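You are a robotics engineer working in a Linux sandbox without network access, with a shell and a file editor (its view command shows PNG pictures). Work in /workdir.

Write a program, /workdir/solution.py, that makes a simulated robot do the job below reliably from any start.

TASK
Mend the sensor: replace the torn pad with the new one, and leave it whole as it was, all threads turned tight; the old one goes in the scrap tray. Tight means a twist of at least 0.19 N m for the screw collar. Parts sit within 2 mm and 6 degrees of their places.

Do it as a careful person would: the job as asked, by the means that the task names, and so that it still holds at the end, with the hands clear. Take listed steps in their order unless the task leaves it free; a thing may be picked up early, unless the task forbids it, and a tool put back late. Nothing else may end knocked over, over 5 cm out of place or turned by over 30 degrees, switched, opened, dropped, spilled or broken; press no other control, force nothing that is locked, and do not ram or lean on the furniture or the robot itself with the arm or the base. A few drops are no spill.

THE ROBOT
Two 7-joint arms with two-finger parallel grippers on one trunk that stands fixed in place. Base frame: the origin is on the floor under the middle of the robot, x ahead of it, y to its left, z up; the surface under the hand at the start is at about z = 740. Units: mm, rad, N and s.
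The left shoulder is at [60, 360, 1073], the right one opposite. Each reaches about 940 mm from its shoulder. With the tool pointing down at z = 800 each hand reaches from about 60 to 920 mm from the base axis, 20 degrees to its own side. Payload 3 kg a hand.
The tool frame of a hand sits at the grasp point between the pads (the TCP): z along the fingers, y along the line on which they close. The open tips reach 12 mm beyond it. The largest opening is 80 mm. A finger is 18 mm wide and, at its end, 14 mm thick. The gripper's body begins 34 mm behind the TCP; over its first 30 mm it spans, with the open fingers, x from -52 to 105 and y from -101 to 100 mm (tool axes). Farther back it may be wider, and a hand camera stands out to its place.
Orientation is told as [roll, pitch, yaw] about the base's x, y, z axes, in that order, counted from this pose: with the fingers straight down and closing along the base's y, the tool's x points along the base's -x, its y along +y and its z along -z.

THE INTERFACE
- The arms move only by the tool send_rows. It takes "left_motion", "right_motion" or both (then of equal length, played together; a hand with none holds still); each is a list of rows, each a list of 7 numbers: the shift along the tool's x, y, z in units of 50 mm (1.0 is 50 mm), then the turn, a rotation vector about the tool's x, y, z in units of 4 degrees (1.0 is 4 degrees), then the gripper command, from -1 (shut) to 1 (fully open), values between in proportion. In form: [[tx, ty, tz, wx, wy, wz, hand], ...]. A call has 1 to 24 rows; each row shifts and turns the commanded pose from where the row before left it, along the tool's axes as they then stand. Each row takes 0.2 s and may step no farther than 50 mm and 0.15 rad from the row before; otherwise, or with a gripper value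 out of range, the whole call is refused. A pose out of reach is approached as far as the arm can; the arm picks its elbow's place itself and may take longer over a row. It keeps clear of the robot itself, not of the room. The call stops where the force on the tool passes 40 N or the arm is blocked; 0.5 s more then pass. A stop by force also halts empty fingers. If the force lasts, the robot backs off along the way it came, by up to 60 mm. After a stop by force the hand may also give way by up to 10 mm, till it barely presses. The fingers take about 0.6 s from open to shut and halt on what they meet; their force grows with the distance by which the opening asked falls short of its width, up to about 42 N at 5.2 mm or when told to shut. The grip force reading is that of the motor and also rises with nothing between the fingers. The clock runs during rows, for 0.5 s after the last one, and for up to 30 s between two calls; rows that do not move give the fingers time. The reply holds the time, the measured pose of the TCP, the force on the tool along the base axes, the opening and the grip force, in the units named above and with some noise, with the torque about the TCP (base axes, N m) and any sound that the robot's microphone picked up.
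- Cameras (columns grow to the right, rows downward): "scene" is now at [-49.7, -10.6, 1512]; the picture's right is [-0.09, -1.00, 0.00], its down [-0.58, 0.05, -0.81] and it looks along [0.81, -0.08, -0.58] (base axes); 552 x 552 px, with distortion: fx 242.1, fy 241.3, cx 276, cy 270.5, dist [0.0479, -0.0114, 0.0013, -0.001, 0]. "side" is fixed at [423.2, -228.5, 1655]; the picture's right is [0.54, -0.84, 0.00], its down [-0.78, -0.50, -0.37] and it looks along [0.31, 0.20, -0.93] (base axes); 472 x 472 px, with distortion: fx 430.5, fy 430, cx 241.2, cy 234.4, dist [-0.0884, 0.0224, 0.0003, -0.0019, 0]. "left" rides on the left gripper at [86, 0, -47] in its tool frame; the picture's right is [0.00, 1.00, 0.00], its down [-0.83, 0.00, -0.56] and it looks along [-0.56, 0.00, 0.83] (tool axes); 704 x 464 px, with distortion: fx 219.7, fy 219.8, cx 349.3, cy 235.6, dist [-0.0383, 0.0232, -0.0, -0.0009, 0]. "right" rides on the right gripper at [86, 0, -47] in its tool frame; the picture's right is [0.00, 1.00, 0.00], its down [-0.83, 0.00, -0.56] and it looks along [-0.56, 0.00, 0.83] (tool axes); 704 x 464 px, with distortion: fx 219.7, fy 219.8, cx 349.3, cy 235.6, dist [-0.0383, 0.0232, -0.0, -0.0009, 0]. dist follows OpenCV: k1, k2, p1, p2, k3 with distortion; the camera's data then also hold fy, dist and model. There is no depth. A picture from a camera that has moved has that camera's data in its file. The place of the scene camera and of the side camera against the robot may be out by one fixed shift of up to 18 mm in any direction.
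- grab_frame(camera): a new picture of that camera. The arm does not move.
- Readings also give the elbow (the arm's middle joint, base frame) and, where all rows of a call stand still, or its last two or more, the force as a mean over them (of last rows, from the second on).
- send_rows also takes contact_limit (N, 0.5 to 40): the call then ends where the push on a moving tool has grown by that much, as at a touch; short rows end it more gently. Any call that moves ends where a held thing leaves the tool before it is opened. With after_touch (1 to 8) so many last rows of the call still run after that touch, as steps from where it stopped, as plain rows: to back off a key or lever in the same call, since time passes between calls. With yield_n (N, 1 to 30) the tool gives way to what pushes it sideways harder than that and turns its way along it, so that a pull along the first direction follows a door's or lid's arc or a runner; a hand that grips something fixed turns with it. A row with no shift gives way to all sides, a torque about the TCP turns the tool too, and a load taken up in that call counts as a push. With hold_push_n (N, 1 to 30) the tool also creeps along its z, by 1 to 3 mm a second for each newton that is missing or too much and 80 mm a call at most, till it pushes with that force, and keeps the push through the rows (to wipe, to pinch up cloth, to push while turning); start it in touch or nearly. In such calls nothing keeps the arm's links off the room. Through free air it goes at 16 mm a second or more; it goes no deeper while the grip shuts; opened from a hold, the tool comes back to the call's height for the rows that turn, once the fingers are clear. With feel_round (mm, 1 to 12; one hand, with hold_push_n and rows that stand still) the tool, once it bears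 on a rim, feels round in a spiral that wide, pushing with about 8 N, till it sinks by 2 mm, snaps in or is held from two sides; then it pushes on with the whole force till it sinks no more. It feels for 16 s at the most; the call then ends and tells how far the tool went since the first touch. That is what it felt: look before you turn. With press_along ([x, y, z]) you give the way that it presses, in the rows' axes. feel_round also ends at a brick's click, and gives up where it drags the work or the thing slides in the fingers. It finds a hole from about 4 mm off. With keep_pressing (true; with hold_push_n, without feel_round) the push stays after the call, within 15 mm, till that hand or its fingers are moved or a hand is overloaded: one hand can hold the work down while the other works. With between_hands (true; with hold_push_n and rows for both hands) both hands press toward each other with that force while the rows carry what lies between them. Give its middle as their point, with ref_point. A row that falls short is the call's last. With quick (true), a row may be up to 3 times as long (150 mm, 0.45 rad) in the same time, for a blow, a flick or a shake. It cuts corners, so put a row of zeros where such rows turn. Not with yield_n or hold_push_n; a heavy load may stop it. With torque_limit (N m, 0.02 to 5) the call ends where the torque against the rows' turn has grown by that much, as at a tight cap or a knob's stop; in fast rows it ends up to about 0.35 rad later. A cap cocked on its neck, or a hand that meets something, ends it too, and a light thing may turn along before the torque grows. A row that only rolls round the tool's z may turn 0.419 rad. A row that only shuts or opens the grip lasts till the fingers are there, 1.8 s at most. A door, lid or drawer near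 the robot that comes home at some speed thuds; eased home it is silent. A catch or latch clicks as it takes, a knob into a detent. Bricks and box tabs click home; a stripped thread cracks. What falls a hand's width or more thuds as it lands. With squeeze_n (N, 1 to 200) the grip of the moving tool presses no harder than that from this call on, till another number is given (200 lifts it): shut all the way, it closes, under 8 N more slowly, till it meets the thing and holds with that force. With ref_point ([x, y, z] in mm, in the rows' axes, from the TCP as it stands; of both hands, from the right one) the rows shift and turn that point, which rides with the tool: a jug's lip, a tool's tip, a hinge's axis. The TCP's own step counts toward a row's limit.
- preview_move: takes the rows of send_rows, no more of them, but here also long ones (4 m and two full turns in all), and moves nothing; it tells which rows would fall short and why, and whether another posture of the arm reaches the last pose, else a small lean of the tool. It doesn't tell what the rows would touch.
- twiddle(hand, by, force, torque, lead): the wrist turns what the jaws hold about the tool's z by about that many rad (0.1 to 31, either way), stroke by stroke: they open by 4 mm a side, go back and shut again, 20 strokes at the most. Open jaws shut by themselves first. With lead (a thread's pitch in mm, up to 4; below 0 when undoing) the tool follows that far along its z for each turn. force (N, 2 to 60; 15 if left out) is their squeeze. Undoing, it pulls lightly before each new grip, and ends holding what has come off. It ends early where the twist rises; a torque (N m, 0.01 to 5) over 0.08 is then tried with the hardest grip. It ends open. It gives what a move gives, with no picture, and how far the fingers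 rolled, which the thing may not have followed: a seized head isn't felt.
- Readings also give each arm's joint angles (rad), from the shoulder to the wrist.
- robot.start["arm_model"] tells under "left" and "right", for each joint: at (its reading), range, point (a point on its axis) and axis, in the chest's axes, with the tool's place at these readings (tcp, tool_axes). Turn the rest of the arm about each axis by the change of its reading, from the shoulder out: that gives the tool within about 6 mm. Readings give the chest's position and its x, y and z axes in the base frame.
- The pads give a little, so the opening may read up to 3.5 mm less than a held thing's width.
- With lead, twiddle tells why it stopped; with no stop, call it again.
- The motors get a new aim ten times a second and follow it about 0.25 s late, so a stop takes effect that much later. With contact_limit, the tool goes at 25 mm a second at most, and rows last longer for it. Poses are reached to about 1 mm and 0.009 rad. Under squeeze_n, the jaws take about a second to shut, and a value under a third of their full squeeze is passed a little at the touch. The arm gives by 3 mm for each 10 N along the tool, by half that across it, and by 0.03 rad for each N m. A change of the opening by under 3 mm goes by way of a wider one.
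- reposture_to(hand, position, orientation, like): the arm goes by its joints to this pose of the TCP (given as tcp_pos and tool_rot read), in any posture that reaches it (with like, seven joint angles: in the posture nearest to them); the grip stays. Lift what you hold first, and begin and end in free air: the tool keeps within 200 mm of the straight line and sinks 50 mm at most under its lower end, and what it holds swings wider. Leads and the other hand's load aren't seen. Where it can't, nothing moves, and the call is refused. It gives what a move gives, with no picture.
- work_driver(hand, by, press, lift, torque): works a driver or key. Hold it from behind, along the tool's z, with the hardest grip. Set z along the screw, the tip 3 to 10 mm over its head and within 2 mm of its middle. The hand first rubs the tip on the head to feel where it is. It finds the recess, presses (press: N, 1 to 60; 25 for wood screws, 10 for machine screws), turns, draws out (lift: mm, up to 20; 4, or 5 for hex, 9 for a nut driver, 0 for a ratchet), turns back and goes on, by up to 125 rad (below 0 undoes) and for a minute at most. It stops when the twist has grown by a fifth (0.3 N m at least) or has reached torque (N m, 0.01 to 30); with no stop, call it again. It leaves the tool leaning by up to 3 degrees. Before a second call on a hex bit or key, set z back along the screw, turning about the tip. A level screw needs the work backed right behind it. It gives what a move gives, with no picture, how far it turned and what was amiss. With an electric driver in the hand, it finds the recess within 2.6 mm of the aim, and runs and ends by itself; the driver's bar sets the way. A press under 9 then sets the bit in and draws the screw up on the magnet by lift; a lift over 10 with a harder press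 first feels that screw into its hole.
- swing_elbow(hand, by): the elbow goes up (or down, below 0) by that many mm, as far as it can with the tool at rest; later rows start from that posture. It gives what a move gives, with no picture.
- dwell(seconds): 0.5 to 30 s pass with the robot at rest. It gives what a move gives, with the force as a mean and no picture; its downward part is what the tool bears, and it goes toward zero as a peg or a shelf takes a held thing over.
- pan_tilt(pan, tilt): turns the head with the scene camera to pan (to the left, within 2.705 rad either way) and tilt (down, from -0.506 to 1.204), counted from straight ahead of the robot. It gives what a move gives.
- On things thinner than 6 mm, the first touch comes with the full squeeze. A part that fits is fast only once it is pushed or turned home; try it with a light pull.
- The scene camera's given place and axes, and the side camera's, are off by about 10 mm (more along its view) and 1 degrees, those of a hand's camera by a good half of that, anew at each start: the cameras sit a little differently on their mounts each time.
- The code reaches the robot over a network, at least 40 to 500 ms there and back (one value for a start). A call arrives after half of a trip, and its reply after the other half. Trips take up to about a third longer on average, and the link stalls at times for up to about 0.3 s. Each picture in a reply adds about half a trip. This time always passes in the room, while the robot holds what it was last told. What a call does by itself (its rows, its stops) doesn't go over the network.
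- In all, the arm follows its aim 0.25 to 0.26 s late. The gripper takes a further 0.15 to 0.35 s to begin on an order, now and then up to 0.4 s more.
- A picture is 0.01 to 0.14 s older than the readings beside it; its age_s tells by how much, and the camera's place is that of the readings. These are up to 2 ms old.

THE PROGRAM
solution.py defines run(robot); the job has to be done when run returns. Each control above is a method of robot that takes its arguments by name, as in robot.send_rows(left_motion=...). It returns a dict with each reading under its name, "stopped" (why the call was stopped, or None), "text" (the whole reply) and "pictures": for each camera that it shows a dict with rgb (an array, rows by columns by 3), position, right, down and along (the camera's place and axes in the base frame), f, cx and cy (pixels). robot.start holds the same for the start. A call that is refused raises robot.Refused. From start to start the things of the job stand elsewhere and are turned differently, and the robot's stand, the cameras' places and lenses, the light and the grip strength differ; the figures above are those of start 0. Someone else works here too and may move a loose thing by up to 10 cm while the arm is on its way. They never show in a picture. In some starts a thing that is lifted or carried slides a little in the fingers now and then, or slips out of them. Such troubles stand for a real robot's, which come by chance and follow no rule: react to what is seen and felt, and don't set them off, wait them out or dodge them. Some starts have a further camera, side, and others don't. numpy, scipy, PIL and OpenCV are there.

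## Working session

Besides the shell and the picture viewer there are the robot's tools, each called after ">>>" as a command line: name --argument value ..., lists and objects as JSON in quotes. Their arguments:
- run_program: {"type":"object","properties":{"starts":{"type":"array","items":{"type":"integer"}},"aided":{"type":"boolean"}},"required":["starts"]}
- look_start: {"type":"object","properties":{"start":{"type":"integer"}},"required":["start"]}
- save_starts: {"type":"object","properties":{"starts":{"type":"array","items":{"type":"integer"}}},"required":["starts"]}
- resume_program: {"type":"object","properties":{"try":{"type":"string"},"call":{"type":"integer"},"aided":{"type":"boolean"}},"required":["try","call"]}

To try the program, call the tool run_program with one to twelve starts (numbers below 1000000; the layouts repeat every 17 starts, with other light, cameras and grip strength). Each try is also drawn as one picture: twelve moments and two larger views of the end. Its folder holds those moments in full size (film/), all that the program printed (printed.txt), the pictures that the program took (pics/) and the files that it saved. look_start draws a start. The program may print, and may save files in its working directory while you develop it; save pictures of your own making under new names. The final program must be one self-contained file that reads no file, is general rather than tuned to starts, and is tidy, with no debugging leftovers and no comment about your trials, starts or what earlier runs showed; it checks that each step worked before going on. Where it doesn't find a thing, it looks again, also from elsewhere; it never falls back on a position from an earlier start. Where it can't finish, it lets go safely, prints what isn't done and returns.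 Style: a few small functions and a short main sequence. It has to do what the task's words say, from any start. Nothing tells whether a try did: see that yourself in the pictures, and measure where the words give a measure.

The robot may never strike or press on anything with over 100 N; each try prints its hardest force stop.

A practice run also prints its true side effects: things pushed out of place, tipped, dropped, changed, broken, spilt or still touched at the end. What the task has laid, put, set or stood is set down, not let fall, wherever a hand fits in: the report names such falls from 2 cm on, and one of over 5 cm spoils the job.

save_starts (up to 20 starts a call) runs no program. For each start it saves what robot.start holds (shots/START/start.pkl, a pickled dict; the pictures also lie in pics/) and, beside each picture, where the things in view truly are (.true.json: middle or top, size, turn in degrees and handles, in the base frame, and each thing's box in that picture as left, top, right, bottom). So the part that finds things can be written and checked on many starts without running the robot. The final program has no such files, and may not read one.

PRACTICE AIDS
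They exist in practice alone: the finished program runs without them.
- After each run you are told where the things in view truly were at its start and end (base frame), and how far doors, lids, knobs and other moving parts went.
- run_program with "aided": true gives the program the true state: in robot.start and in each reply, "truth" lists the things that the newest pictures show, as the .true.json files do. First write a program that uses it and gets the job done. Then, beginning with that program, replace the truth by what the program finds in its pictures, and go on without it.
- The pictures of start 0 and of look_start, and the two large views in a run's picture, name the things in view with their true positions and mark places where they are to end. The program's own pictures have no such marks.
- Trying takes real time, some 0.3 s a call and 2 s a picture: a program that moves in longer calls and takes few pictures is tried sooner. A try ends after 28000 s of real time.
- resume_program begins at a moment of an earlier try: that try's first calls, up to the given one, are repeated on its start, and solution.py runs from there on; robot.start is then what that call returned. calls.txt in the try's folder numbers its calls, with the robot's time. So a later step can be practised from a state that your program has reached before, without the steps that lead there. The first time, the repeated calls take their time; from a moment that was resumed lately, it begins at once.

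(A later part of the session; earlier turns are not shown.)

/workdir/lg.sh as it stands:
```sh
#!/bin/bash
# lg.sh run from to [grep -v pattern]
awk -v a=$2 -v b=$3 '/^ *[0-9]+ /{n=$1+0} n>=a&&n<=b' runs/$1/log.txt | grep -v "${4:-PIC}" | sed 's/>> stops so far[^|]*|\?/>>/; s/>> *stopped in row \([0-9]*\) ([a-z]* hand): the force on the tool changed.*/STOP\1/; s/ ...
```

```bash
cd /workdir && ls runs; ls runs/015*; ls runs | tail -12 | while read r; do echo $r; grep -n '!!!' runs/$r/log.txt; done
```

```text
002_start0
003_start0
004_start0
005_start0
006_start0
007_start0
008_start0
009_start0
010_start0
011_start1
011_start12
011_start13
011_start14
011_start15
011_start2
011_start3
011_start4
011_start5
011_start6
011_start7
011_start9
012_start0
013_start0
013_start6
014_start0
015_start0
015_start1
015_start10
015_start12
015_start16
015_start2
015_start3
015_start4
015_start5
015_start7
015_start8
015_start9
runs/015_start0:
calls.txt
film
film.png
log.txt
pics
printed.txt
solution.py
truth_003.pkl
truth_005.pkl
truth_007.pkl
truth_010.pkl
truth_012.pkl
truth_014.pkl
truth_021.pkl
truth_023.pkl
truth_068.pkl
truth_071.pkl
truth_078.pkl
truth_080.pkl
truth_084.pkl
truth_086.pkl
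truth_091.pkl
truth_094.pkl
truth_101.pkl
truth_103.pkl
truth_105.pkl
truth_109.pkl
truth_111.pkl
truth_116.pkl
truth_119.pkl
truth_127.pkl
truth_129.pkl
truth_132.pkl
truth_134.pkl
truth_136.pkl
truth_139.pkl
truth_141.pkl
truth_146.pkl
truth_148.pkl
truth_150.pkl
truth_157.pkl
truth_159.pkl
truth_162.pkl
truth_164.pkl
truth_166.pkl
truth_168.pkl
truth_172.pkl
truth_174.pkl
truth_179.pkl
truth_182.pkl
truth_187.pkl
truth_195.pkl
truth_197.pkl
truth_199.pkl
truth_203.pkl
truth_205.pkl
truth_210.pkl
truth_213.pkl
truth_223.pkl
truth_225.pkl
truth_227.pkl
truth_231.pkl
truth_233.pkl
truth_238.pkl
truth_241.pkl
truth_290.pkl
truth_292.pkl

runs/015_start1:
calls.txt
film
film.png
log.txt
pics
printed.txt
solution.py
truth_003.pkl
truth_005.pkl
truth_007.pkl
truth_010.pkl
truth_012.pkl
truth_014.pkl
truth_021.pkl
truth_023.pkl
truth_070.pkl
truth_073.pkl
truth_080.pkl
truth_082.pkl
truth_086.pkl
truth_088.pkl
truth_093.pkl
truth_096.pkl
truth_103.pkl
truth_105.pkl
truth_107.pkl
truth_111.pkl
truth_113.pkl
truth_121.pkl
truth_123.pkl
truth_125.pkl
truth_129.pkl
truth_131.pkl
truth_136.pkl
truth_139.pkl
truth_147.pkl
truth_149.pkl
truth_152.pkl
truth_154.pkl
truth_156.pkl
truth_159.pkl
truth_161.pkl
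truth_166.pkl
truth_168.pkl
truth_170.pkl
truth_177.pkl
truth_179.pkl
truth_182.pkl
truth_184.pkl
truth_186.pkl
truth_188.pkl
truth_192.pkl
truth_194.pkl
truth_200.pkl
truth_203.pkl
truth_211.pkl
truth_213.pkl
truth_215.pkl
truth_219.pkl
truth_221.pkl
truth_226.pkl
truth_229.pkl
truth_238.pkl
truth_240.pkl
truth_242.pkl
truth_246.pkl
truth_251.pkl
truth_253.pkl
truth_255.pkl
truth_257.pkl
truth_261.pkl
truth_263.pkl
truth_268.pkl
truth_271.pkl
truth_320.pkl
truth_322.pkl

runs/015_start10:
calls.txt
film
film.png
log.txt
pics
printed.txt
solution.py
truth_003.pkl
truth_005.pkl
truth_007.pkl
truth_010.pkl
truth_012.pkl
truth_014.pkl
truth_021.pkl
truth_023.pkl
truth_067.pkl
truth_070.pkl
truth_077.pkl
truth_079.pkl
truth_083.pkl
truth_085.pkl
truth_090.pkl
truth_093.pkl
truth_100.pkl
truth_102.pkl
truth_104.pkl
truth_108.pkl
truth_110.pkl
truth_115.pkl
truth_118.pkl
truth_126.pkl
truth_128.pkl
truth_131.pkl
truth_133.pkl
truth_135.pkl
truth_138.pkl
truth_140.pkl
truth_145.pkl
truth_147.pkl
truth_149.pkl
truth_156.pkl
truth_158.pkl
truth_161.pkl
truth_163.pkl
truth_165.pkl
truth_167.pkl
truth_171.pkl
truth_173.pkl
truth_178.pkl
truth_181.pkl
truth_186.pkl
truth_194.pkl
truth_196.pkl
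truth_198.pkl
truth_202.pkl
truth_204.pkl
truth_209.pkl
truth_212.pkl
truth_221.pkl
truth_223.pkl
truth_225.pkl
truth_229.pkl
truth_231.pkl
truth_236.pkl
truth_239.pkl
truth_247.pkl
truth_300.pkl
truth_302.pkl

runs/015_start12:
calls.txt
film
film.png
log.txt
pics
printed.txt
solution.py
truth_003.pkl
truth_005.pkl
truth_007.pkl
truth_010.pkl
truth_012.pkl
truth_014.pkl
truth_021.pkl
truth_023.pkl
truth_067.pkl
truth_070.pkl
truth_077.pkl
truth_079.pkl
truth_083.pkl
truth_085.pkl
truth_090.pkl
truth_093.pkl
truth_100.pkl
truth_102.pkl
truth_104.pkl
truth_108.pkl
truth_110.pkl
truth_115.pkl
truth_118.pkl
truth_126.pkl
truth_128.pkl
truth_131.pkl
truth_133.pkl
truth_135.pkl
truth_138.pkl
truth_140.pkl
truth_145.pkl
truth_147.pkl
truth_149.pkl
truth_156.pkl
truth_158.pkl
truth_161.pkl
truth_163.pkl
truth_165.pkl
truth_167.pkl
truth_171.pkl
truth_173.pkl
truth_178.pkl
truth_181.pkl
truth_186.pkl
truth_191.pkl
truth_196.pkl
truth_204.pkl
truth_206.pkl
truth_208.pkl
truth_212.pkl
truth_214.pkl
truth_219.pkl
truth_222.pkl
truth_232.pkl
truth_234.pkl
truth_236.pkl
truth_240.pkl
truth_242.pkl
truth_247.pkl
truth_250.pkl
truth_298.pkl
truth_300.pkl

runs/015_start16:
calls.txt
film
film.png
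log.txt
pics
printed.txt
solution.py
truth_003.pkl
truth_005.pkl
truth_007.pkl
truth_010.pkl
truth_012.pkl
truth_014.pkl
truth_021.pkl
truth_023.pkl
truth_069.pkl
truth_072.pkl
truth_079.pkl
truth_081.pkl
truth_085.pkl
truth_087.pkl
truth_092.pkl
truth_095.pkl
truth_102.pkl
truth_104.pkl
truth_106.pkl
truth_110.pkl
truth_112.pkl
truth_117.pkl
truth_120.pkl
truth_128.pkl
truth_130.pkl
truth_133.pkl
truth_135.pkl
truth_137.pkl
truth_140.pkl
truth_142.pkl
truth_147.pkl
truth_149.pkl
truth_151.pkl
truth_158.pkl
truth_160.pkl
truth_163.pkl
truth_165.pkl
truth_167.pkl
truth_169.pkl
truth_173.pkl
truth_175.pkl
truth_180.pkl
truth_183.pkl
truth_191.pkl
truth_193.pkl
truth_195.pkl
truth_199.pkl
truth_201.pkl
truth_206.pkl
truth_209.pkl
truth_218.pkl
truth_220.pkl
truth_222.pkl
truth_226.pkl
truth_228.pkl
truth_233.pkl
truth_236.pkl
truth_288.pkl
truth_290.pkl

runs/015_start2:
calls.txt
film
film.png
log.txt
pics
printed.txt
solution.py
truth_003.pkl
truth_005.pkl
truth_007.pkl
truth_010.pkl
truth_012.pkl
truth_014.pkl
truth_021.pkl
truth_023.pkl
truth_067.pkl
truth_070.pkl
truth_077.pkl
truth_079.pkl
truth_083.pkl
truth_085.pkl
truth_090.pkl
truth_093.pkl
truth_100.pkl
truth_102.pkl
truth_104.pkl
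truth_108.pkl
truth_110.pkl
truth_118.pkl
truth_120.pkl
truth_122.pkl
truth_126.pkl
truth_128.pkl
truth_133.pkl
truth_136.pkl
truth_144.pkl
truth_146.pkl
truth_149.pkl
truth_151.pkl
truth_153.pkl
truth_158.pkl
truth_160.pkl
truth_162.pkl
truth_165.pkl
truth_167.pkl
truth_169.pkl
truth_172.pkl
truth_174.pkl
truth_179.pkl
truth_181.pkl
truth_183.pkl
truth_190.pkl
truth_192.pkl
truth_195.pkl
truth_197.pkl
truth_199.pkl
truth_201.pkl
truth_205.pkl
truth_207.pkl
truth_216.pkl
truth_218.pkl
truth_220.pkl
truth_222.pkl
truth_226.pkl
truth_228.pkl
truth_233.pkl
truth_236.pkl
truth_244.pkl
truth_246.pkl
truth_248.pkl
truth_252.pkl
truth_254.pkl
truth_259.pkl
truth_262.pkl
truth_271.pkl
truth_273.pkl
truth_275.pkl
truth_279.pkl
truth_281.pkl
truth_286.pkl
truth_289.pkl
truth_297.pkl
truth_305.pkl
truth_313.pkl
truth_364.pkl
truth_366.pkl

runs/015_start3:
calls.txt
film
film.png
log.txt
pics
printed.txt
solution.py
truth_003.pkl
truth_005.pkl
truth_007.pkl
truth_010.pkl
truth_012.pkl
truth_014.pkl
truth_021.pkl
truth_023.pkl
truth_070.pkl
truth_073.pkl
truth_080.pkl
truth_082.pkl
truth_086.pkl
truth_088.pkl
truth_093.pkl
truth_096.pkl
truth_103.pkl
truth_105.pkl
truth_107.pkl
truth_111.pkl
truth_113.pkl
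truth_118.pkl
truth_121.pkl
truth_129.pkl
truth_131.pkl
truth_134.pkl
truth_136.pkl
truth_138.pkl
truth_141.pkl
truth_143.pkl
truth_149.pkl
truth_151.pkl
truth_153.pkl
truth_160.pkl
truth_162.pkl
truth_165.pkl
truth_167.pkl
truth_170.pkl
truth_172.pkl
truth_176.pkl
truth_178.pkl
truth_183.pkl
truth_186.pkl
truth_194.pkl
truth_196.pkl
truth_198.pkl
truth_202.pkl
truth_204.pkl
truth_209.pkl
truth_212.pkl
truth_221.pkl
truth_223.pkl
truth_225.pkl
truth_229.pkl
truth_231.pkl
truth_236.pkl
truth_239.pkl
truth_289.pkl
truth_291.pkl

runs/015_start4:
calls.txt
film
film.png
log.txt
pics
printed.txt
solution.py
truth_003.pkl
truth_005.pkl
truth_007.pkl
truth_010.pkl
truth_012.pkl
truth_014.pkl
truth_021.pkl
truth_023.pkl
truth_072.pkl
truth_074.pkl
truth_078.pkl
truth_083.pkl
truth_085.pkl
truth_089.pkl
truth_091.pkl
truth_098.pkl
truth_101.pkl
truth_108.pkl
truth_110.pkl
truth_114.pkl
truth_116.pkl
truth_122.pkl
truth_125.pkl
truth_132.pkl
truth_134.pkl
truth_136.pkl
truth_140.pkl
truth_142.pkl
truth_147.pkl
truth_150.pkl
truth_158.pkl
truth_160.pkl
truth_163.pkl
truth_165.pkl
truth_167.pkl
truth_170.pkl
truth_172.pkl
truth_177.pkl
truth_179.pkl
truth_181.pkl
truth_188.pkl
truth_190.pkl
truth_193.pkl
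truth_195.pkl
truth_197.pkl
truth_199.pkl
truth_203.pkl
truth_205.pkl
truth_210.pkl
truth_213.pkl
truth_221.pkl
truth_223.pkl
truth_225.pkl
truth_229.pkl
truth_231.pkl
truth_236.pkl
truth_239.pkl
truth_248.pkl
truth_250.pkl
truth_252.pkl
truth_256.pkl
truth_258.pkl
truth_263.pkl
truth_266.pkl
truth_322.pkl
truth_324.pkl

runs/015_start5:
calls.txt
film
film.png
log.txt
pics
printed.txt
solution.py
truth_003.pkl
truth_005.pkl
truth_007.pkl
truth_010.pkl
truth_012.pkl
truth_014.pkl
truth_021.pkl
truth_023.pkl
truth_070.pkl
truth_073.pkl
truth_080.pkl
truth_082.pkl
truth_086.pkl
truth_088.pkl
truth_094.pkl
truth_097.pkl
truth_104.pkl
truth_106.pkl
truth_110.pkl
truth_112.pkl
truth_117.pkl
truth_119.pkl
truth_121.pkl
truth_128.pkl
truth_130.pkl
truth_132.pkl
truth_134.pkl
truth_136.pkl
truth_138.pkl
truth_142.pkl
truth_144.pkl
truth_150.pkl
truth_153.pkl
truth_161.pkl
truth_163.pkl
truth_165.pkl
truth_169.pkl
truth_171.pkl
truth_176.pkl
truth_179.pkl
truth_188.pkl
truth_190.pkl
truth_192.pkl
truth_196.pkl
truth_198.pkl
truth_203.pkl
truth_206.pkl
truth_256.pkl
truth_258.pkl

runs/015_start7:
calls.txt
film
film.png
log.txt
pics
printed.txt
solution.py
truth_003.pkl
truth_005.pkl
truth_007.pkl
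truth_010.pkl
truth_012.pkl
truth_014.pkl
truth_021.pkl
truth_023.pkl
truth_074.pkl
truth_076.pkl
truth_078.pkl
truth_080.pkl
truth_082.pkl
truth_084.pkl
truth_086.pkl
truth_088.pkl
truth_090.pkl
truth_092.pkl
truth_094.pkl
truth_096.pkl
truth_098.pkl
truth_100.pkl
truth_102.pkl
truth_104.pkl
truth_109.pkl
truth_112.pkl
truth_114.pkl
truth_116.pkl
truth_118.pkl
truth_120.pkl
truth_122.pkl
truth_124.pkl
truth_126.pkl
truth_128.pkl
truth_130.pkl
truth_132.pkl
truth_134.pkl
truth_136.pkl
truth_138.pkl
truth_140.pkl
truth_145.pkl
truth_147.pkl
truth_149.pkl
truth_151.pkl
truth_153.pkl
truth_155.pkl
truth_157.pkl
truth_159.pkl
truth_161.pkl
truth_163.pkl
truth_166.pkl
truth_168.pkl
truth_170.pkl
truth_172.pkl
truth_174.pkl
truth_176.pkl
truth_181.pkl
truth_183.pkl
truth_185.pkl
truth_187.pkl
truth_189.pkl
truth_191.pkl
truth_193.pkl
truth_195.pkl
truth_197.pkl
truth_199.pkl
truth_201.pkl
truth_203.pkl
truth_205.pkl
truth_207.pkl
truth_209.pkl
truth_211.pkl

runs/015_start8:
calls.txt
film
film.png
log.txt
pics
printed.txt
solution.py
truth_003.pkl
truth_005.pkl
truth_007.pkl
truth_010.pkl
truth_012.pkl
truth_014.pkl
truth_021.pkl
truth_023.pkl
truth_070.pkl
truth_073.pkl
truth_080.pkl
truth_082.pkl
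truth_086.pkl
truth_088.pkl
truth_093.pkl
truth_096.pkl
truth_103.pkl
truth_105.pkl
truth_109.pkl
truth_111.pkl
truth_116.pkl
truth_118.pkl
truth_121.pkl
truth_128.pkl
truth_130.pkl
truth_132.pkl
truth_134.pkl
truth_136.pkl
truth_138.pkl
truth_142.pkl
truth_144.pkl
truth_149.pkl
truth_152.pkl
truth_160.pkl
truth_162.pkl
truth_164.pkl
truth_168.pkl
truth_170.pkl
truth_175.pkl
truth_178.pkl
truth_187.pkl
truth_189.pkl
truth_191.pkl
truth_195.pkl
truth_197.pkl
truth_202.pkl
truth_205.pkl
truth_210.pkl
truth_218.pkl
truth_269.pkl
truth_271.pkl

runs/015_start9:
calls.txt
film
film.png
log.txt
pics
printed.txt
solution.py
truth_003.pkl
truth_005.pkl
truth_007.pkl
truth_010.pkl
truth_012.pkl
truth_014.pkl
truth_021.pkl
truth_023.pkl
truth_068.pkl
truth_071.pkl
truth_078.pkl
truth_080.pkl
truth_084.pkl
truth_086.pkl
truth_091.pkl
truth_094.pkl
truth_101.pkl
truth_103.pkl
truth_107.pkl
truth_109.pkl
truth_114.pkl
truth_116.pkl
truth_118.pkl
truth_125.pkl
truth_127.pkl
truth_129.pkl
truth_131.pkl
truth_133.pkl
truth_135.pkl
truth_139.pkl
truth_141.pkl
truth_146.pkl
truth_149.pkl
truth_157.pkl
truth_159.pkl
truth_161.pkl
truth_165.pkl
truth_167.pkl
truth_172.pkl
truth_175.pkl
truth_184.pkl
truth_186.pkl
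truth_191.pkl
truth_195.pkl
truth_197.pkl
truth_202.pkl
truth_204.pkl
truth_214.pkl
truth_216.pkl
truth_218.pkl
truth_222.pkl
truth_224.pkl
truth_229.pkl
truth_232.pkl
truth_282.pkl
truth_284.pkl
015_start0
499:!!! The sensor is mended.
015_start1
184:!!! Trouble: the torn pad is not rightly between the fingers.
424:!!! Trouble: the screw collar is no longer where it was seen.
535:!!! The sensor is mended.
015_start10
520:!!! The sensor is mended.
015_start12
525:!!! The sensor is mended.
015_start16
492:!!! The sensor is mended.
015_start2
185:!!! Trouble: the torn pad is not rightly between the fingers.
257:!!! Trouble: the views of the torn pad do not agree.
361:!!! Trouble: the right arm was stopped on its way.
628:!!! The sensor is mended.
015_start3
490:!!! The sensor is mended.
015_start4
94:!!! Trouble: the screw collar did not come away.
113:!!! Trouble: the screw collar is no longer where it was seen.
537:!!! The sensor is mended.
015_start5
431:!!! The sensor is mended.
015_start7
99:!!! Trouble: the screw collar is not rightly between the fingers.
147:!!! Trouble: the screw collar was not found.
193:!!! Trouble: the screw collar was not found.
239:!!! Trouble: the screw collar was not found.
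284:!!! Trouble: the screw collar was not found.
288:!!! Gave up: it went wrong too often.
292:!!! Not done: take off the collar, take off the ring, put the torn pad in the tray, fit the new pad, fit the ring, screw the collar tight.
015_start8
461:!!! The sensor is mended.
015_start9
326:!!! Trouble: the clamp ring does not sit in its place.
475:!!! The sensor is mended.
```

```bash
cd /workdir && sed -n 440,462p dev/main.py; echo ------; ./lg.sh 015_start7 24 76
```

```text
        hand = self.hand
        for view in self.views_around(point, height):
            hand.go(hand.at + [0, np.copysign(80, hand.shoulder[1] - hand.at[1]), 0])
            pose = spot([view, hand.look()], part, Pose(self.over(point, 0), UP), 500, 2 if hand.calibrated else 8)
            if pose is not None:
                return pose
        raise Mishap(f'the {part.name} was not found')

    def calibrate(self, part, foot):
        """Finds how the working hand's camera sits, from views round a standing part; returns the part's foot."""
        hand, low = self.hand, part.shape.height + 28
        views = [self.look_over(foot + [50, 0, 0], low + 70)]
        near = spot(views, part, Pose(foot, UP), 30, rise=8)
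        if near is None:
            raise Mishap(f'the {part.name} was lost from sight')
        for yaw in (75, 0, -70):
            self.travel(self.over(near.foot, low), tool_axes(yaw))
            views.append(hand.look())
        hand.mount, foot = fit_mount(views, part, self.over(near.foot, 0))
        if part is SENSOR:
            self.feel_table(foot)
            hand.mount, foot = fit_mount(views, part, self.over(foot, 0))
        hand.calibrated = True
------
 24 45s pick>unscrew>grip_collar>jaws R[688.5,48.7,859.5] r[0,-0.1,-0.2] F[-0,1,-1] T-0.02 w73.8 
 25 48s pick>unscrew>grip_collar>go R[671.4,53.6,859.8] r[-0.1,0,-70] F[0,-0,1] T0.0 w73.8 
 26 49s pick>unscrew>grip_collar>go R[668.9,49.9,838.8] r[0,0,-70] F[0,0,-1] T0.0 w73.8 
 27 52s pick>unscrew>grip_collar>feel R[669.7,49.2,806.1] r[-0.1,0,-70] F[0,0,0] T0.0 w73.8 
 28 53s pick>unscrew>grip_collar>go R[669.7,50.3,807.4] r[-0.1,0,-70] F[-0,-1,1] T-0.02 w73.8 
 29 55s pick>unscrew>grip_collar>close_on>jaws R[670,50.4,807.4] r[-0.1,0,-70] F[-0,-1,1] T-0.02 w57.7 
 30 58s pick>unscrew>roll R[669.9,49.2,807.9] r[-0.1,0.1,90] F[-0,0,-1] T-0.03 w57.7 
   * screw collar[670,50,803]t0
 31 59s pick>unscrew>pull>feel R[669.9,49.2,807.9] r[-0.1,0.1,90] F[-1,-0,0] T-0.01 w57.7 STOP3
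 32 60s pick>unscrew>grip_collar>jaws R[670,49.2,808] r[-0.1,0.1,90] F[-1,-0,-0] T0.02 w73.8 
 33 63s pick>unscrew>grip_collar>roll R[669.2,49.3,808.8] r[-0.3,0,-70.3] F[0,-1,-1] T0.03 w73.8 
 34 64s pick>unscrew>grip_collar>go R[669.3,49.2,807.5] r[-0.4,0,-69.9] F[0,-0,-1] T-0.01 w73.8 
 35 66s pick>unscrew>grip_collar>close_on>jaws R[670.1,49.7,807.5] r[-0.3,0,-69.9] F[3,2,-0] T-0.01 w57.8 
 36 69s pick>unscrew>roll R[670.1,50,808.3] r[-0.2,0.2,90.3] F[5,4,-3] T0.04 w57.8 
   * screw collar[670,50,804]t0
 37 70s pick>unscrew>pull>feel R[670.1,50,808.4] r[0,0.2,90.5] F[1,0,-1] T0.07 w57.8 STOP4
 38 72s pick>unscrew>grip_collar>jaws R[670.1,50,808.4] r[0,0.2,90.4] F[-1,-1,0] T-0.01 w73.6 
 39 74s pick>unscrew>grip_collar>roll R[669,50.4,809] r[-0.2,0,-70.5] F[0,0,-1] T0.02 w73.6 
 40 76s pick>unscrew>grip_collar>go R[669.7,48.5,808.6] r[-0.2,0,-70] F[1,0,-0] T0.0 w73.6 
 41 77s pick>unscrew>grip_collar>close_on>jaws R[670.2,48.8,808.7] r[-0.1,0,-70.1] F[3,0,-0] T-0.03 w57.1 
 42 80s pick>unscrew>roll R[670,50.9,809.1] r[-0.2,-0.1,90.4] F[1,5,-3] T0.04 w57.1 
 43 81s pick>unscrew>pull>feel R[670,50.9,809.1] r[-0.1,-0.1,90.5] F[-0,1,0] T-0.01 w57.1 STOP4
 44 82s pick>unscrew>grip_collar>jaws R[670.1,50.9,809.2] r[-0.2,-0.1,90.5] F[0,1,1] T0.0 w74.1 
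 45 85s pick>unscrew>grip_collar>roll R[669.6,50.8,810.1] r[0.3,0.3,-70.4] F[-1,1,1] T-0.01 w74.1 
 46 86s pick>unscrew>grip_collar>go R[669.9,48.9,807.2] r[0.3,0.2,-69.9] F[0,-1,0] T0.02 w74.1 
 47 88s pick>unscrew>grip_collar>close_on>jaws R[670.4,49,807.3] r[0.2,0.2,-70.4] F[0,0,0] T0.03 w56.6 
 48 91s pick>unscrew>roll R[669.9,50.7,808] r[0,-0.3,90] F[4,4,-2] T-0.01 w56.6 
   * screw collar[670,50,805]t0
 49 92s pick>unscrew>pull>feel R[669.9,50.7,808] r[0,-0.4,90.1] F[-0,0,-0] T0.0 w56.6 STOP2
 50 93s pick>unscrew>grip_collar>jaws R[670,50.6,808] r[0,-0.4,90] F[0,1,-0] T0.0 w74.0 
 51 96s pick>unscrew>grip_collar>roll R[669.2,49.4,808.8] r[0.2,-0.1,-70.6] F[-0,-1,-2] T0.02 w74.0 
 52 97s pick>unscrew>grip_collar>go R[670.3,50.4,807.8] r[0.3,0,-70.2] F[0,0,0] T0.0 w74.0 
 53 99s pick>unscrew>grip_collar>close_on>jaws R[669.8,50.2,807.7] r[0.2,0,-70.2] F[-0,0,0] T-0.01 w57.1 
 54 101s pick>unscrew>roll R[670.1,49.3,808.8] r[0.1,-0.2,90.2] F[1,-5,-0] T0.02 w57.4 
   * screw collar[670,50,806]t0
 55 103s pick>unscrew>pull>feel R[670.1,49.3,808.8] r[0.1,-0.2,90.3] F[0,-1,-0] T0.03 w57.4 STOP4
 56 104s pick>unscrew>grip_collar>jaws R[670.1,49.3,808.9] r[0.1,-0.2,90.2] F[0,-0,-0] T0.02 w74.0 
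 57 107s pick>unscrew>grip_collar>roll R[670.8,49.9,810.3] r[0,0.2,-70.7] F[0,-1,-1] T0.01 w74.0 
 58 108s pick>unscrew>grip_collar>go R[669,48.8,806.4] r[0,0.2,-69.3] F[-1,0,-0] T0.04 w74.0 
 59 110s pick>unscrew>grip_collar>go R[668.3,50.6,807.8] r[0,-0.1,-70.2] F[0,1,0] T-0.01 w74.0 
 60 112s pick>unscrew>grip_collar>close_on>jaws R[669.7,50.8,807.9] r[0.1,-0.1,-70.2] F[3,1,1] T0.01 w57.5 
 61 114s pick>unscrew>roll R[669.9,48.9,808.5] r[0,0.1,90.1] F[4,-1,-2] T0.06 w57.5 
 62 116s pick>unscrew>pull>feel R[669.9,48.9,808.5] r[0,0.1,90.3] F[1,-1,-0] T0.03 w57.5 STOP4
 63 117s pick>unscrew>grip_collar>jaws R[669.9,48.9,808.5] r[0,0.1,90.2] F[0,-0,0] T-0.01 w74.6 
 64 120s pick>unscrew>grip_collar>roll R[668.8,49.3,808.6] r[0.1,0,-70.5] F[-0,-0,0] T0.0 w74.6 
 65 121s pick>unscrew>grip_collar>go R[670.2,48.9,807.4] r[0.1,0,-70.2] F[-0,-0,0] T0.04 w74.6 
 66 123s pick>unscrew>grip_collar>close_on>jaws R[670.4,49,807.4] r[0.1,0,-70.2] F[0,-1,-1] T-0.02 w57.7 
 67 126s pick>unscrew>roll R[669.6,49.9,810.7] r[0,-0.2,90.1] F[0,2,-0] T0.06 w57.7 
   * screw collar[670,49,810]t0
 68 127s pick>unscrew>pull>feel R[669.7,49.8,816.4] r[0.1,0.2,90] F[-0,0,0] T0.0 w57.7 
   * screw collar[670,49,815]t0
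 69 131s pick>lift>pull>feel R[670.1,49,850.1] r[0.1,0.2,90] F[1,1,0] T-0.02 w27.7 >> stopped in row 16 (right hand): the held thing left the tool; the commanded pose is now the measured one
   * clamp ring[670,49,810]t0 screw collar[670,50,807]t0
!!! Trouble: the screw collar is not rightly between the fingers.
 70 132s let_go R[670,49,849.8] r[0.1,0.2,90] F[1,-1,-0] T0.0 w0.0 
 71 134s let_go>jaws R[670,49,849.8] r[0.1,0.2,90] F[0,-1,0] T-0.03 w60.0 
 72 135s let_go R[670,49.9,859.9] r[0.1,0.2,90] F[-1,0,-0] T-0.02 w60.0 
 73 139s find_free_place>go R[506.3,49.3,999.3] r[0,-0.2,0.2] F[0,0,0] T-0.01 w60.0 
     = find_free_place [543.4,55.7,739.7]
 75 142s pick>find>go R[688.1,45.1,855.7] r[0,-0.2,0.2] F[0,-0,0] T0.04 w60.0 
     = spot screw collar None
```

```bash
cd /workdir && ./lg.sh 015_start1 105 126; echo; ./lg.sh 015_start1 238 256
```

```text
     = find_free_place [521.8,-171.7,739.9]
106 192s scrap>hand_on>pick>find>go R[687.5,48.2,858] r[-0.1,0.2,0.2] F[0,0,1] T0.04 w60.3 
     = fit 0.92 [670.1,51.5,791] tilt 0.4
     = spot torn pad [670.1,51.5,791] tilt 0.4
108 194s scrap>hand_on>pick>grasp>jaws R[687.4,48.4,858.2] r[-0.1,0.1,0.2] F[-0,0,0] T-0.01 w60.3 
109 195s scrap>hand_on>pick>grasp>go R[669.1,52.4,860.4] r[-0.1,0.2,0.2] F[-1,0,-1] T0.02 w60.3 
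110 196s scrap>hand_on>pick>grasp>go R[669.9,51.1,844.1] r[-0.1,0.2,0.2] F[-0,0,-0] T0.01 w60.3 
     = fit 0.91 [670.6,51.3,791.1] tilt 1.0
112 200s scrap>hand_on>pick>grasp>feel R[670.7,52.1,814.9] r[-0.1,0.1,0.2] F[-1,0,0] T0.02 w60.3 
     = fit 0.85 [670.4,51.3,791.4] tilt 0.5
114 202s scrap>hand_on>pick>grasp>feel R[670.1,50.7,809] r[-0.1,0.1,0.2] F[-1,0,-0] T-0.01 w60.3 
115 204s scrap>hand_on>pick>grasp>close_on>jaws R[670,49.9,808.9] r[-0.2,0.2,0.2] F[1,-3,0] T0.02 w46.7 
!!! Trouble: the torn pad is not rightly between the fingers.
116 205s let_go R[670,49.9,808.9] r[-0.2,0.2,0.2] F[-0,-2,1] T-0.01 w46.7 
117 207s let_go>feel R[670,49.9,808.9] r[-0.2,0.2,0.2] F[0,-3,-1] T-0.17 w46.7 STOP3
118 208s let_go>jaws R[669.9,51.1,808.9] r[-0.2,0.2,0.2] F[0,0,-0] T0.0 w62.8 
119 210s let_go R[670.1,52.1,860.2] r[-0.2,0.2,0.2] F[1,0,-1] T0.03 w62.8 
120 212s scrap>find_tray>go R[587.9,149.8,1000.2] r[-0.2,0.2,0.2] F[-0,-0,-0] T0.01 w62.8 
     = spot_tray [587.8,260.3,743.9]
122 215s scrap>hand_on>find_free_place>go R[507.7,49.6,999.8] r[-0.2,0.2,0.2] F[1,-0,0] T-0.02 w62.8 
     = find_free_place [517.8,-169.7,739.9]
124 218s scrap>hand_on>pick>find>go R[686.8,52.3,860.8] r[-0.2,0.2,0.2] F[1,1,-0] T-0.01 w62.8 
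     = fit 0.93 [669.9,51.1,791.3] tilt 0.4
     = spot torn pad [669.9,51.1,791.3] tilt 0.4
126 220s scrap>hand_on>pick>grasp>jaws R[686.8,52.1,860.6] r[-0.2,0.2,0.2] F[1,0,-0] T-0.04 w59.8 

239 414s put_on>seated>go R[669.1,51.3,860.1] r[0,0.3,-19.8] F[0,0,0] T-0.01 w60.3 
     = fit 0.77 [669.7,50.4,806] tilt 0.7
241 416s put_on>pick>find>go R[552.9,-53.4,858.4] r[0.2,-0.2,-0.2] F[-0,-1,-0] T0.01 w60.3 
     = fit 0.98 [538.2,-53.6,739.2] tilt 0.2
     = spot screw collar [538.2,-53.6,739.2] tilt 0.2
243 418s put_on>pick>grasp>jaws R[553,-53.5,858.4] r[0.1,-0.2,-0.2] F[1,0,1] T-0.02 w78.3 
244 420s put_on>pick>grasp>go R[538,-53.4,859.3] r[0.1,-0.2,-0.2] F[0,0,0] T0.02 w78.3 
245 422s put_on>pick>grasp>go R[539.5,-54,796] r[0.1,-0.2,-0.2] F[-0,1,1] T0.01 w78.3 
   * screw collar[554,35,756]t0
     = fit 0.04 [539.1,-53.6,739.2] tilt 0.3
!!! Trouble: the screw collar is no longer where it was seen.
247 423s let_go R[539.5,-54.1,796] r[0.1,-0.2,-0.2] F[-1,0,-1] T0.05 w78.3 
248 424s let_go>jaws R[539.5,-54.1,796.1] r[0.1,-0.2,-0.2] F[-0,0,0] T-0.02 w78.3 
249 426s let_go R[539.1,-53.8,860.4] r[0.1,-0.2,-0.2] F[-0,-0,1] T-0.02 w78.3 
250 428s put_on>pick>find>go R[553.6,-54.5,859.6] r[0.1,-0.2,-0.2] F[-0,0,0] T0.01 w78.3 
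     = spot screw collar None
252 430s put_on>pick>find>search>go R[494.1,-53.3,959.6] r[0.2,-0.2,-0.3] F[-0,0,-0] T0.02 w78.3 
254 432s put_on>pick>find>search>go R[493.4,-132.4,961.1] r[0.2,-0.2,-0.2] F[0,0,0] T-0.01 w78.3 
     = fit 0.91 [556.1,36.8,738.2] tilt 0.7
     = fit 0.53 [588.6,265.5,740.2] tilt 0.6
     = fit 0.55 [673.9,52.2,742.8] tilt 1.7
     = spot screw collar [556.1,36.8,738.2] tilt 0.7
256 436s put_on>pick>find>go R[573.7,36.8,857.3] r[-0.1,-0.2,-0.2] F[0,-1,0] T0.02 w78.3 
```

```bash
cd /workdir && ./lg.sh 015_start2 108 119; echo; ./lg.sh 015_start2 136 162; echo;  ./lg.sh 015_start2 199 222
```

```text
     = fit 0.92 [771.1,-50.6,790.6] tilt 1.7
109 179s scrap>hand_on>pick>grasp>feel R[771.1,-50.9,813.7] r[0,0.2,-0.1] F[0,0,-0] T0.01 w60.5 
     = fit 0.86 [771,-50.6,790.9] tilt 1.2
111 180s scrap>hand_on>pick>grasp>feel R[770,-50.8,809.1] r[0,0.2,-0.1] F[0,-1,0] T-0.01 w60.5 
112 182s scrap>hand_on>pick>grasp>close_on>jaws R[770.1,-50.3,808.8] r[0,0.2,-0.1] F[0,0,1] T-0.01 w46.8 
!!! Trouble: the torn pad is not rightly between the fingers.
113 183s let_go R[770.1,-50.3,808.8] r[0,0.2,-0.1] F[0,0,0] T-0.03 w46.8 
114 184s let_go>feel R[770.4,-50.1,808.6] r[0,0.2,-0.1] F[-0,1,-0] T-0.06 w46.8 STOP2
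115 185s let_go>jaws R[770.4,-50.1,808.6] r[0,0.2,-0.1] F[-0,-0,0] T-0.02 w63.0 
116 187s let_go R[770.2,-51,860.4] r[0,0.2,-0.1] F[0,-0,-0] T0.0 w63.0 
117 189s scrap>find_tray>go R[688,49.5,1000.1] r[0,0.2,-0.1] F[-0,0,-0] T0.02 w63.0 
     = spot_tray [763.6,179.4,743.7]
119 191s scrap>hand_on>find_free_place>go R[607.3,-51.1,998.2] r[0,0.2,-0.1] F[1,-0,1] T-0.01 w63.0 

     = fit 0.79 [568.4,23.7,757.7] tilt 0.3
     = fit 0.80 [570,23.7,757.9] tilt 5.2
     = look_at_hold [-2.8,-0.4,21.2] [0.4,-0.3]
137 215s scrap>hand_on>lower>go R[564.4,24.4,772.2] r[-0.3,0.1,0.2] F[-1,-1,-1] T0.01 w36.5 
   * torn pad[567,24,767]t0
138 217s scrap>hand_on>lower>feel R[565.2,23.7,766.1] r[-0.3,0.1,0.2] F[-1,0,-0] T-0.03 w36.5 
   * torn pad[568,24,761]t0
139 219s scrap>hand_on>lower>feel R[564.9,23.8,760.5] r[-0.3,0.1,0.2] F[0,-0,0] T0.0 w36.5 STOP6
   * torn pad[567,24,755]t0
     = lower -0.4
140 220s scrap>hand_on>release>jaws R[564.9,23.8,760.4] r[-0.3,0.1,0.2] F[0,1,0] T0.0 w52.6 
141 222s scrap>hand_on>release>go R[566,23.9,859.5] r[-0.3,0.1,0.2] F[0,0,0] T-0.01 w52.6 
142 226s scrap>hand_on>use>park>go R[429.1,-414.1,1060.4] r[-0.3,0.1,0.2] F[-1,0,-0] T-0.02 w52.6 
143 230s scrap>pick>find>go L[583.1,23.4,860.4] r[0,0,0] F[1,-0,-0] T0.01 w80.0 
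     = fit 0.90 [570,24.5,733.4] tilt 0.4
     = spot torn pad [570,24.5,733.4] tilt 0.4
145 231s scrap>pick>calibrate>go L[594.3,25.2,867.1] r[0,0,0] F[-1,0,0] T0.01 w80.0 
     = fit 0.87 [569.9,22.3,741] tilt 0.5
     = spot torn pad [569.9,22.3,741] tilt 0.5
147 234s scrap>pick>calibrate>go L[569.6,22.1,860] r[-0.1,0.1,75.2] F[0,0,-0] T0.0 w80.0 
148 236s scrap>pick>calibrate>go L[569.5,22.6,798.3] r[-0.1,0.1,75.2] F[0,1,-0] T-0.02 w80.0 
150 239s scrap>pick>calibrate>go L[569.8,21.9,797] r[0.3,0,-0.4] F[-0,-0,-0] T0.01 w80.0 
152 242s scrap>pick>calibrate>go L[570,21.9,798.7] r[-0.1,0,-70] F[-1,0,0] T0.01 w80.0 
     = fit 0.94 [576.7,24.6,723.1] tilt 0.0
     = fit 0.72 [566.3,21.3,733.7] tilt 0.0
     = fit 0.92 [577.8,23.9,723.3] tilt 0.0
     = fit 0.93 [571.7,13.8,723.3] tilt 0.0
!!! Trouble: the views of the torn pad do not agree.
154 245s let_go L[570,21.9,798.7] r[-0.1,0,-69.9] F[0,-1,1] T0.0 w80.0 
155 246s let_go>jaws L[570,21.9,798.7] r[-0.1,0,-69.9] F[-1,0,0] T0.01 w80.0 
156 247s let_go L[569.6,22.7,859.5] r[-0.1,0,-69.9] F[0,0,0] T0.0 w80.0 
157 250s scrap>find_tray>go L[687.8,50.2,999] r[-0.3,0.1,0.1] F[-0,0,1] T0.01 w80.0 
     = spot_tray [765.6,173.4,743.7]
159 253s scrap>pick>find>go L[586.8,24.5,859.5] r[-0.3,0.1,0.1] F[0,0,0] T0.0 w80.0 
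     = fit 0.94 [577.4,24.1,722.4] tilt 0.8
     = spot torn pad [577.4,24.1,722.4] tilt 0.8
161 254s scrap>pick>calibrate>go L[602.1,23.2,868] r[-0.3,0.1,0] F[0,0,-0] T0.03 w80.0 
     = fit 0.93 [576.3,24.6,723.7] tilt 0.3
     = spot torn pad [576.3,24.6,723.7] tilt 0.3

     = fit 0.87 [831.6,-226.4,740.7] tilt 1.7
     = spot new pad [831.6,-226.4,740.7] tilt 1.7
200 312s put_on>pick>find>go R[845.7,-225.9,860.2] r[-0.3,0.1,0.2] F[0,-1,-1] T0.02 w52.6 
     = fit 0.86 [831.6,-226.4,741] tilt 2.2
     = spot new pad [831.6,-226.4,741] tilt 2.2
202 314s put_on>pick>grasp>jaws R[845.7,-225.9,860.2] r[-0.3,0.1,0.2] F[1,-0,0] T-0.03 w59.6 
203 315s put_on>pick>grasp>go R[832.2,-226.3,860] r[-0.3,0.1,0.2] F[-0,0,-0] T0.01 w59.6 
204 316s put_on>pick>grasp>go R[832.2,-226.6,793.9] r[-0.3,0.1,0.2] F[0,0,0] T-0.01 w59.6 
     = fit 0.85 [831.9,-226.3,740.7] tilt 2.7
206 320s put_on>pick>grasp>feel R[831.7,-226.5,763] r[-0.3,0.1,0.2] F[1,0,0] T0.0 w59.6 
     = fit 0.83 [832.1,-226.1,740.1] tilt 2.1
208 322s put_on>pick>grasp>feel R[831.8,-226.4,758.5] r[-0.3,0.1,0.2] F[0,0,-1] T0.0 w59.6 
209 324s put_on>pick>grasp>close_on>jaws R[831.9,-226,758.7] r[-0.3,0.1,0.2] F[0,0,0] T-0.03 w36.6 
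210 326s put_on>pick>lift>pull>feel R[832.3,-226,767] r[-0.3,0.1,0.1] F[1,1,-0] T0.01 w36.6 
   * new pad[832,-226,763]t0
211 328s put_on>pick>lift>go R[832.7,-226.3,860.1] r[-0.3,0.1,0.2] F[-0,1,0] T-0.01 w7.4 >> heard: thud | stopped in row 7 (right hand): the held thing left the tool; the commanded pose is now the measured one
   * new pad[830,-232,755]t0
!!! Trouble: the right arm was stopped on its way.
212 329s let_go R[832.7,-226.4,860.2] r[-0.3,0.1,0.2] F[0,0,0] T-0.01 w0.0 
213 331s let_go>jaws R[832.7,-226.3,860.2] r[-0.3,0.1,0.2] F[0,-0,-0] T0.0 w59.5 
214 332s let_go R[832.7,-226.4,860.2] r[-0.3,0.1,0.2] F[0,0,-0] T-0.01 w59.5 
215 333s put_on>pick>find>go R[845.5,-227,859.7] r[-0.3,0.2,0.2] F[-0,-0,-2] T-0.02 w59.5 
     = spot new pad None
217 335s put_on>pick>find>search>go R[787.8,-227.4,960.3] r[-0.3,0.1,0.1] F[-1,-1,0] T0.0 w59.5 
219 337s put_on>pick>find>search>go R[788.6,-306.3,960.2] r[-0.3,0.1,0.2] F[-1,0,-1] T0.02 w59.5 
     = fit 0.77 [830.1,-232.5,738.6] tilt 0.2
     = spot new pad [830.1,-232.5,738.6] tilt 0.2
221 340s put_on>pick>find>go R[846.3,-231.9,859.2] r[-0.3,0.1,0.2] F[0,-0,-0] T0.0 w59.5 
     = fit 0.88 [830.6,-233.1,740.1] tilt 1.3
     = spot new pad [830.6,-233.1,740.1] tilt 1.3
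```

```bash
cd /workdir && ./lg.sh 015_start4 60 102; echo; ./lg.sh 015_start9 180 206
```

```text
 60 97s pick>unscrew>grip_collar>jaws R[669.9,49.9,809.6] r[-0.2,0.1,89.8] F[0,0,1] T0.01 w74.4 
 61 99s pick>unscrew>grip_collar>roll R[670,51.1,809.9] r[0,-0.4,-70.3] F[0,-0,0] T0.01 w74.4 
 62 100s pick>unscrew>grip_collar>go R[670.1,49.1,807.8] r[0.1,-0.2,-70] F[-0,-0,0] T0.01 w74.4 
 63 102s pick>unscrew>grip_collar>close_on>jaws R[670.2,49.1,807.9] r[0.1,-0.2,-70] F[1,0,-1] T-0.02 w57.6 
 64 104s pick>unscrew>roll R[669.7,50.5,810.2] r[-0.2,-0.1,90.7] F[2,4,-1] T0.01 w57.6 
   * screw collar[670,50,809]t0
 65 106s pick>unscrew>pull>feel R[670,48.8,815.7] r[0,0,90.1] F[-1,-0,-2] T0.03 w57.6 STOP5
   * screw collar[670,50,807]t0
 66 107s pick>lift>pull>feel R[670,48.8,815.7] r[0,0,90.1] F[-1,1,-0] T0.03 w57.6 STOP3
!!! Trouble: the screw collar did not come away.
 67 108s let_go R[670,48.8,815.7] r[0,0,90.1] F[0,2,-0] T0.04 w57.6 
 68 109s let_go>feel R[670,48.8,815.7] r[0,0,90.1] F[0,1,0] T0.01 w57.6 STOP3
 69 110s let_go>jaws R[670.1,48.6,815.7] r[0,0,90.1] F[-0,-1,-0] T0.0 w73.6 
 70 111s let_go R[670.5,49.6,860.3] r[0,0,90.1] F[-0,-1,1] T0.01 w73.6 
 71 114s find_free_place>go R[508.9,49.6,998.1] r[0,-0.1,-0.3] F[-1,-0,0] T-0.03 w73.6 
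     = find_free_place [544.6,-8.5,739.9]
 73 117s pick>find>go R[685.5,49.3,861.1] r[0.1,-0.1,-0.2] F[0,0,-0] T-0.01 w73.6 
     = fit 0.60 [667.8,49,797.7] tilt 1.4
     = fit 0.51 [664.8,43.5,798.2] tilt 0.8
     = fit 0.55 [666.7,54.1,798.5] tilt 0.2
     = spot screw collar [667.8,49,797.7] tilt 1.4
 75 118s pick>grasp>jaws R[685.4,49.1,860.8] r[0.1,-0.1,-0.2] F[0,-0,0] T0.02 w78.5 
 76 120s pick>grasp>go R[667.8,48.3,860.6] r[-0.1,0.3,45.2] F[-1,-1,-1] T-0.02 w78.5 
 77 122s pick>grasp>go R[667.6,49.4,852.9] r[-0.1,0.3,45.1] F[-0,-1,0] T-0.01 w78.5 
     = fit 0.55 [668.7,48.7,797.9] tilt 0.7
!!! Trouble: the screw collar is no longer where it was seen.
 79 123s let_go R[667.6,49.4,853] r[-0.1,0.3,45.1] F[-1,0,0] T0.01 w78.5 
 80 123s let_go>jaws R[667.6,49.4,853] r[-0.1,0.3,45.1] F[-0,1,1] T0.02 w78.5 
 81 124s let_go R[667.6,49.2,860.5] r[-0.1,0.3,45.1] F[0,-1,0] T0.0 w78.5 
 82 127s find_free_place>go R[508.8,49.6,998.1] r[0.3,0.1,0] F[-0,-0,1] T0.0 w78.5 
     = find_free_place [546.6,-6.5,739.9]
 84 129s pick>find>go R[684.2,49.5,860.5] r[0.2,0,0.1] F[-0,-0,-0] T-0.01 w78.5 
     = fit 0.82 [669.2,49.1,793.6] tilt 0.7
     = spot screw collar [669.2,49.1,793.6] tilt 0.7
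 86 130s pick>grasp>jaws R[684.2,49.4,860.6] r[0.2,0,0.1] F[-1,-1,-0] T0.04 w78.5 
 87 132s pick>grasp>go R[669,48.3,861] r[0.1,-0.1,-45.1] F[-0,-1,0] T0.01 w78.5 
 88 133s pick>grasp>go R[669.5,48.7,849.6] r[0,-0.1,-45.1] F[-0,-0,1] T-0.07 w78.5 
     = fit 0.82 [667.6,50.3,793] tilt 1.6
 90 137s pick>grasp>feel R[666.8,51,817.3] r[0,-0.1,-45.1] F[-0,-1,0] T0.01 w78.5 
     = fit 0.84 [669.8,50,791] tilt 0.5
 92 138s pick>grasp>feel R[670.9,50.4,810.8] r[0,-0.1,-45.1] F[0,1,-0] T0.0 w78.5 
 93 140s pick>grasp>close_on>jaws R[670.4,49.7,810.7] r[-0.1,-0.1,-45.1] F[-4,-2,1] T0.0 w57.8 
 94 141s pick>lift>pull>feel R[672.3,50.4,815.8] r[0,-0.1,-45.1] F[1,0,7] T-0.01 w57.8 STOP4
   * screw collar[672,51,813]t2
 95 145s pick>lift>pull>feel R[671.4,49.8,839.9] r[-0.2,-0.1,-45.1] F[-0,-0,-1] T-0.04 w57.8 
   * screw collar[671,50,837]t2
 96 146s pick>lift>pull>feel R[671.1,49.5,844.2] r[-0.2,-0.1,-45.1] F[0,0,-1] T-0.02 w57.8 
   * screw collar[671,50,841]t2
 97 147s pick>lift>go R[671,50.5,861.3] r[-0.2,-0.1,-45.1] F[-1,-0,-1] T0.02 w57.8 
   * screw collar[671,51,858]t2
     = fit 0.87 [670.8,50.2,841.8] tilt 1.6
     = fit 0.87 [670.8,50.2,841.8] tilt 1.7
     = look_at_hold [-0,-0.3,19.5] [-0.8,1.3]
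 99 150s lower>go R[547.9,-8.2,857.3] r[1.5,-0.8,-0.3] F[0,-0,-1] T-0.02 w58.1 
   * screw collar[547,-8,855]t0
100 151s lower>go R[547.2,-7.6,777.7] r[1.5,-0.8,-0.3] F[-0,0,-1] T-0.02 w58.1 
   * screw collar[547,-8,775]t0
     = fit 0.88 [547.4,-7.7,758.3] tilt 0.3
     = fit 0.88 [547.4,-7.7,758.3] tilt 0.4
     = look_at_hold [0,-0.6,19.4] [-0.7,1.2]
102 153s lower>go R[545.5,-5.8,770.1] r[1.5,-0.8,-0.3] F[0,0,-1] T-0.03 w58.1 
   * screw collar[545,-6,767]t0

180 259s put_on>lower>feel R[672.1,-100,819.5] r[0,0,0.1] F[-0,-0,1] T0.0 w44.3 STOP5
   * new pad[670,-100,807]t0 clamp ring[670,-100,810]t0
     = lower 0.7
181 260s put_on>release>jaws R[672.1,-100,819.4] r[0,0,0.1] F[0,0,-0] T-0.01 w60.1 
182 261s put_on>release>go R[671.8,-99.6,859.6] r[0,0,0.1] F[0,-1,0] T-0.02 w60.1 
183 264s put_on>seated>go R[670.3,-99.7,859] r[0.1,0.1,69.9] F[1,0,-1] T0.01 w60.1 
185 268s put_on>seated>go R[670.2,-99.1,861] r[-0.2,-0.1,-20] F[1,-0,0] T-0.01 w60.1 
     = fit 0.80 [670.9,-99.3,807.2] tilt 2.6
!!! Trouble: the clamp ring does not sit in its place.
187 269s let_go R[670.2,-99.2,860.7] r[-0.2,-0.1,-20] F[0,0,0] T0.0 w60.1 
188 270s let_go>jaws R[670.2,-99.2,860.8] r[-0.2,-0.1,-20] F[-0,-0,0] T-0.03 w76.4 
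189 271s let_go R[670.2,-99.2,860.8] r[-0.2,-0.1,-20] F[0,1,0] T0.0 w76.4 
190 273s put_on>pick>find>go R[686.7,-99.8,859.6] r[0,0.1,-0.1] F[0,0,1] T-0.02 w76.4 
     = fit 0.86 [671.4,-99.9,805.2] tilt 1.2
     = spot clamp ring [671.4,-99.9,805.2] tilt 1.2
192 275s put_on>pick>grasp>jaws R[686.8,-99.8,859.9] r[0.1,0.1,-0.1] F[-1,0,0] T-0.02 w67.4 
193 277s put_on>pick>grasp>go R[672.6,-99.9,859.5] r[0.2,-0.2,45.3] F[0,0,0] T0.0 w67.4 
194 278s put_on>pick>grasp>go R[670.2,-101.1,836.3] r[0.2,-0.2,45.2] F[0,0,-1] T0.01 w67.4 
     = fit 0.68 [671.6,-99,805.5] tilt 1.1
196 281s put_on>pick>grasp>feel R[672.2,-97.9,823.8] r[0.2,-0.2,45.2] F[0,-0,0] T0.02 w67.4 
     = fit 0.65 [671.3,-99.1,805.7] tilt 0.6
198 282s put_on>pick>grasp>feel R[670.7,-99.2,819.1] r[0.2,-0.2,45.2] F[0,-0,0] T-0.02 w67.4 
199 284s put_on>pick>grasp>close_on>jaws R[670.9,-99.6,819.2] r[0.2,-0.2,45.2] F[-0,0,0] T0.0 w44.2 
200 287s put_on>pick>lift>pull>feel R[670.8,-99.8,838.5] r[0.2,-0.2,45.2] F[-0,0,-1] T0.01 w44.2 
   * clamp ring[670,-100,830]t0
201 288s put_on>pick>lift>go R[670.6,-99.5,860.9] r[0.2,-0.2,45.2] F[0,0,-0] T-0.02 w44.2 
   * clamp ring[670,-100,852]t0
     = fit 0.89 [671.3,-99.6,847.5] tilt 0.3
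     = fit 0.89 [671.3,-99.6,847.5] tilt 0.3
     = look_at_hold [-0.4,-0.6,13.4] [0.1,0.3]
203 291s put_on>lower>go R[670.7,-98.7,851] r[0,0.1,-0.1] F[0,-0,-0] T0.0 w44.2 
   * clamp ring[670,-99,842]t0
     = fit 0.93 [671.1,-98.6,837.1] tilt 0.3
     = fit 0.94 [671.3,-98.8,836.9] tilt 0.4
     = look_at_hold [-0.6,-0,14.1] [0.3,0.4]
205 292s put_on>lower>go R[671,-100.1,844.5] r[0,0.1,-0.1] F[-0,0,-1] T0.01 w44.2 
   * clamp ring[670,-100,836]t0
206 294s put_on>lower>feel R[669.7,-100.2,839] r[0,0.1,-0.1] F[0,-0,-2] T-0.01 w44.2 
   * clamp ring[669,-100,830]t0
```

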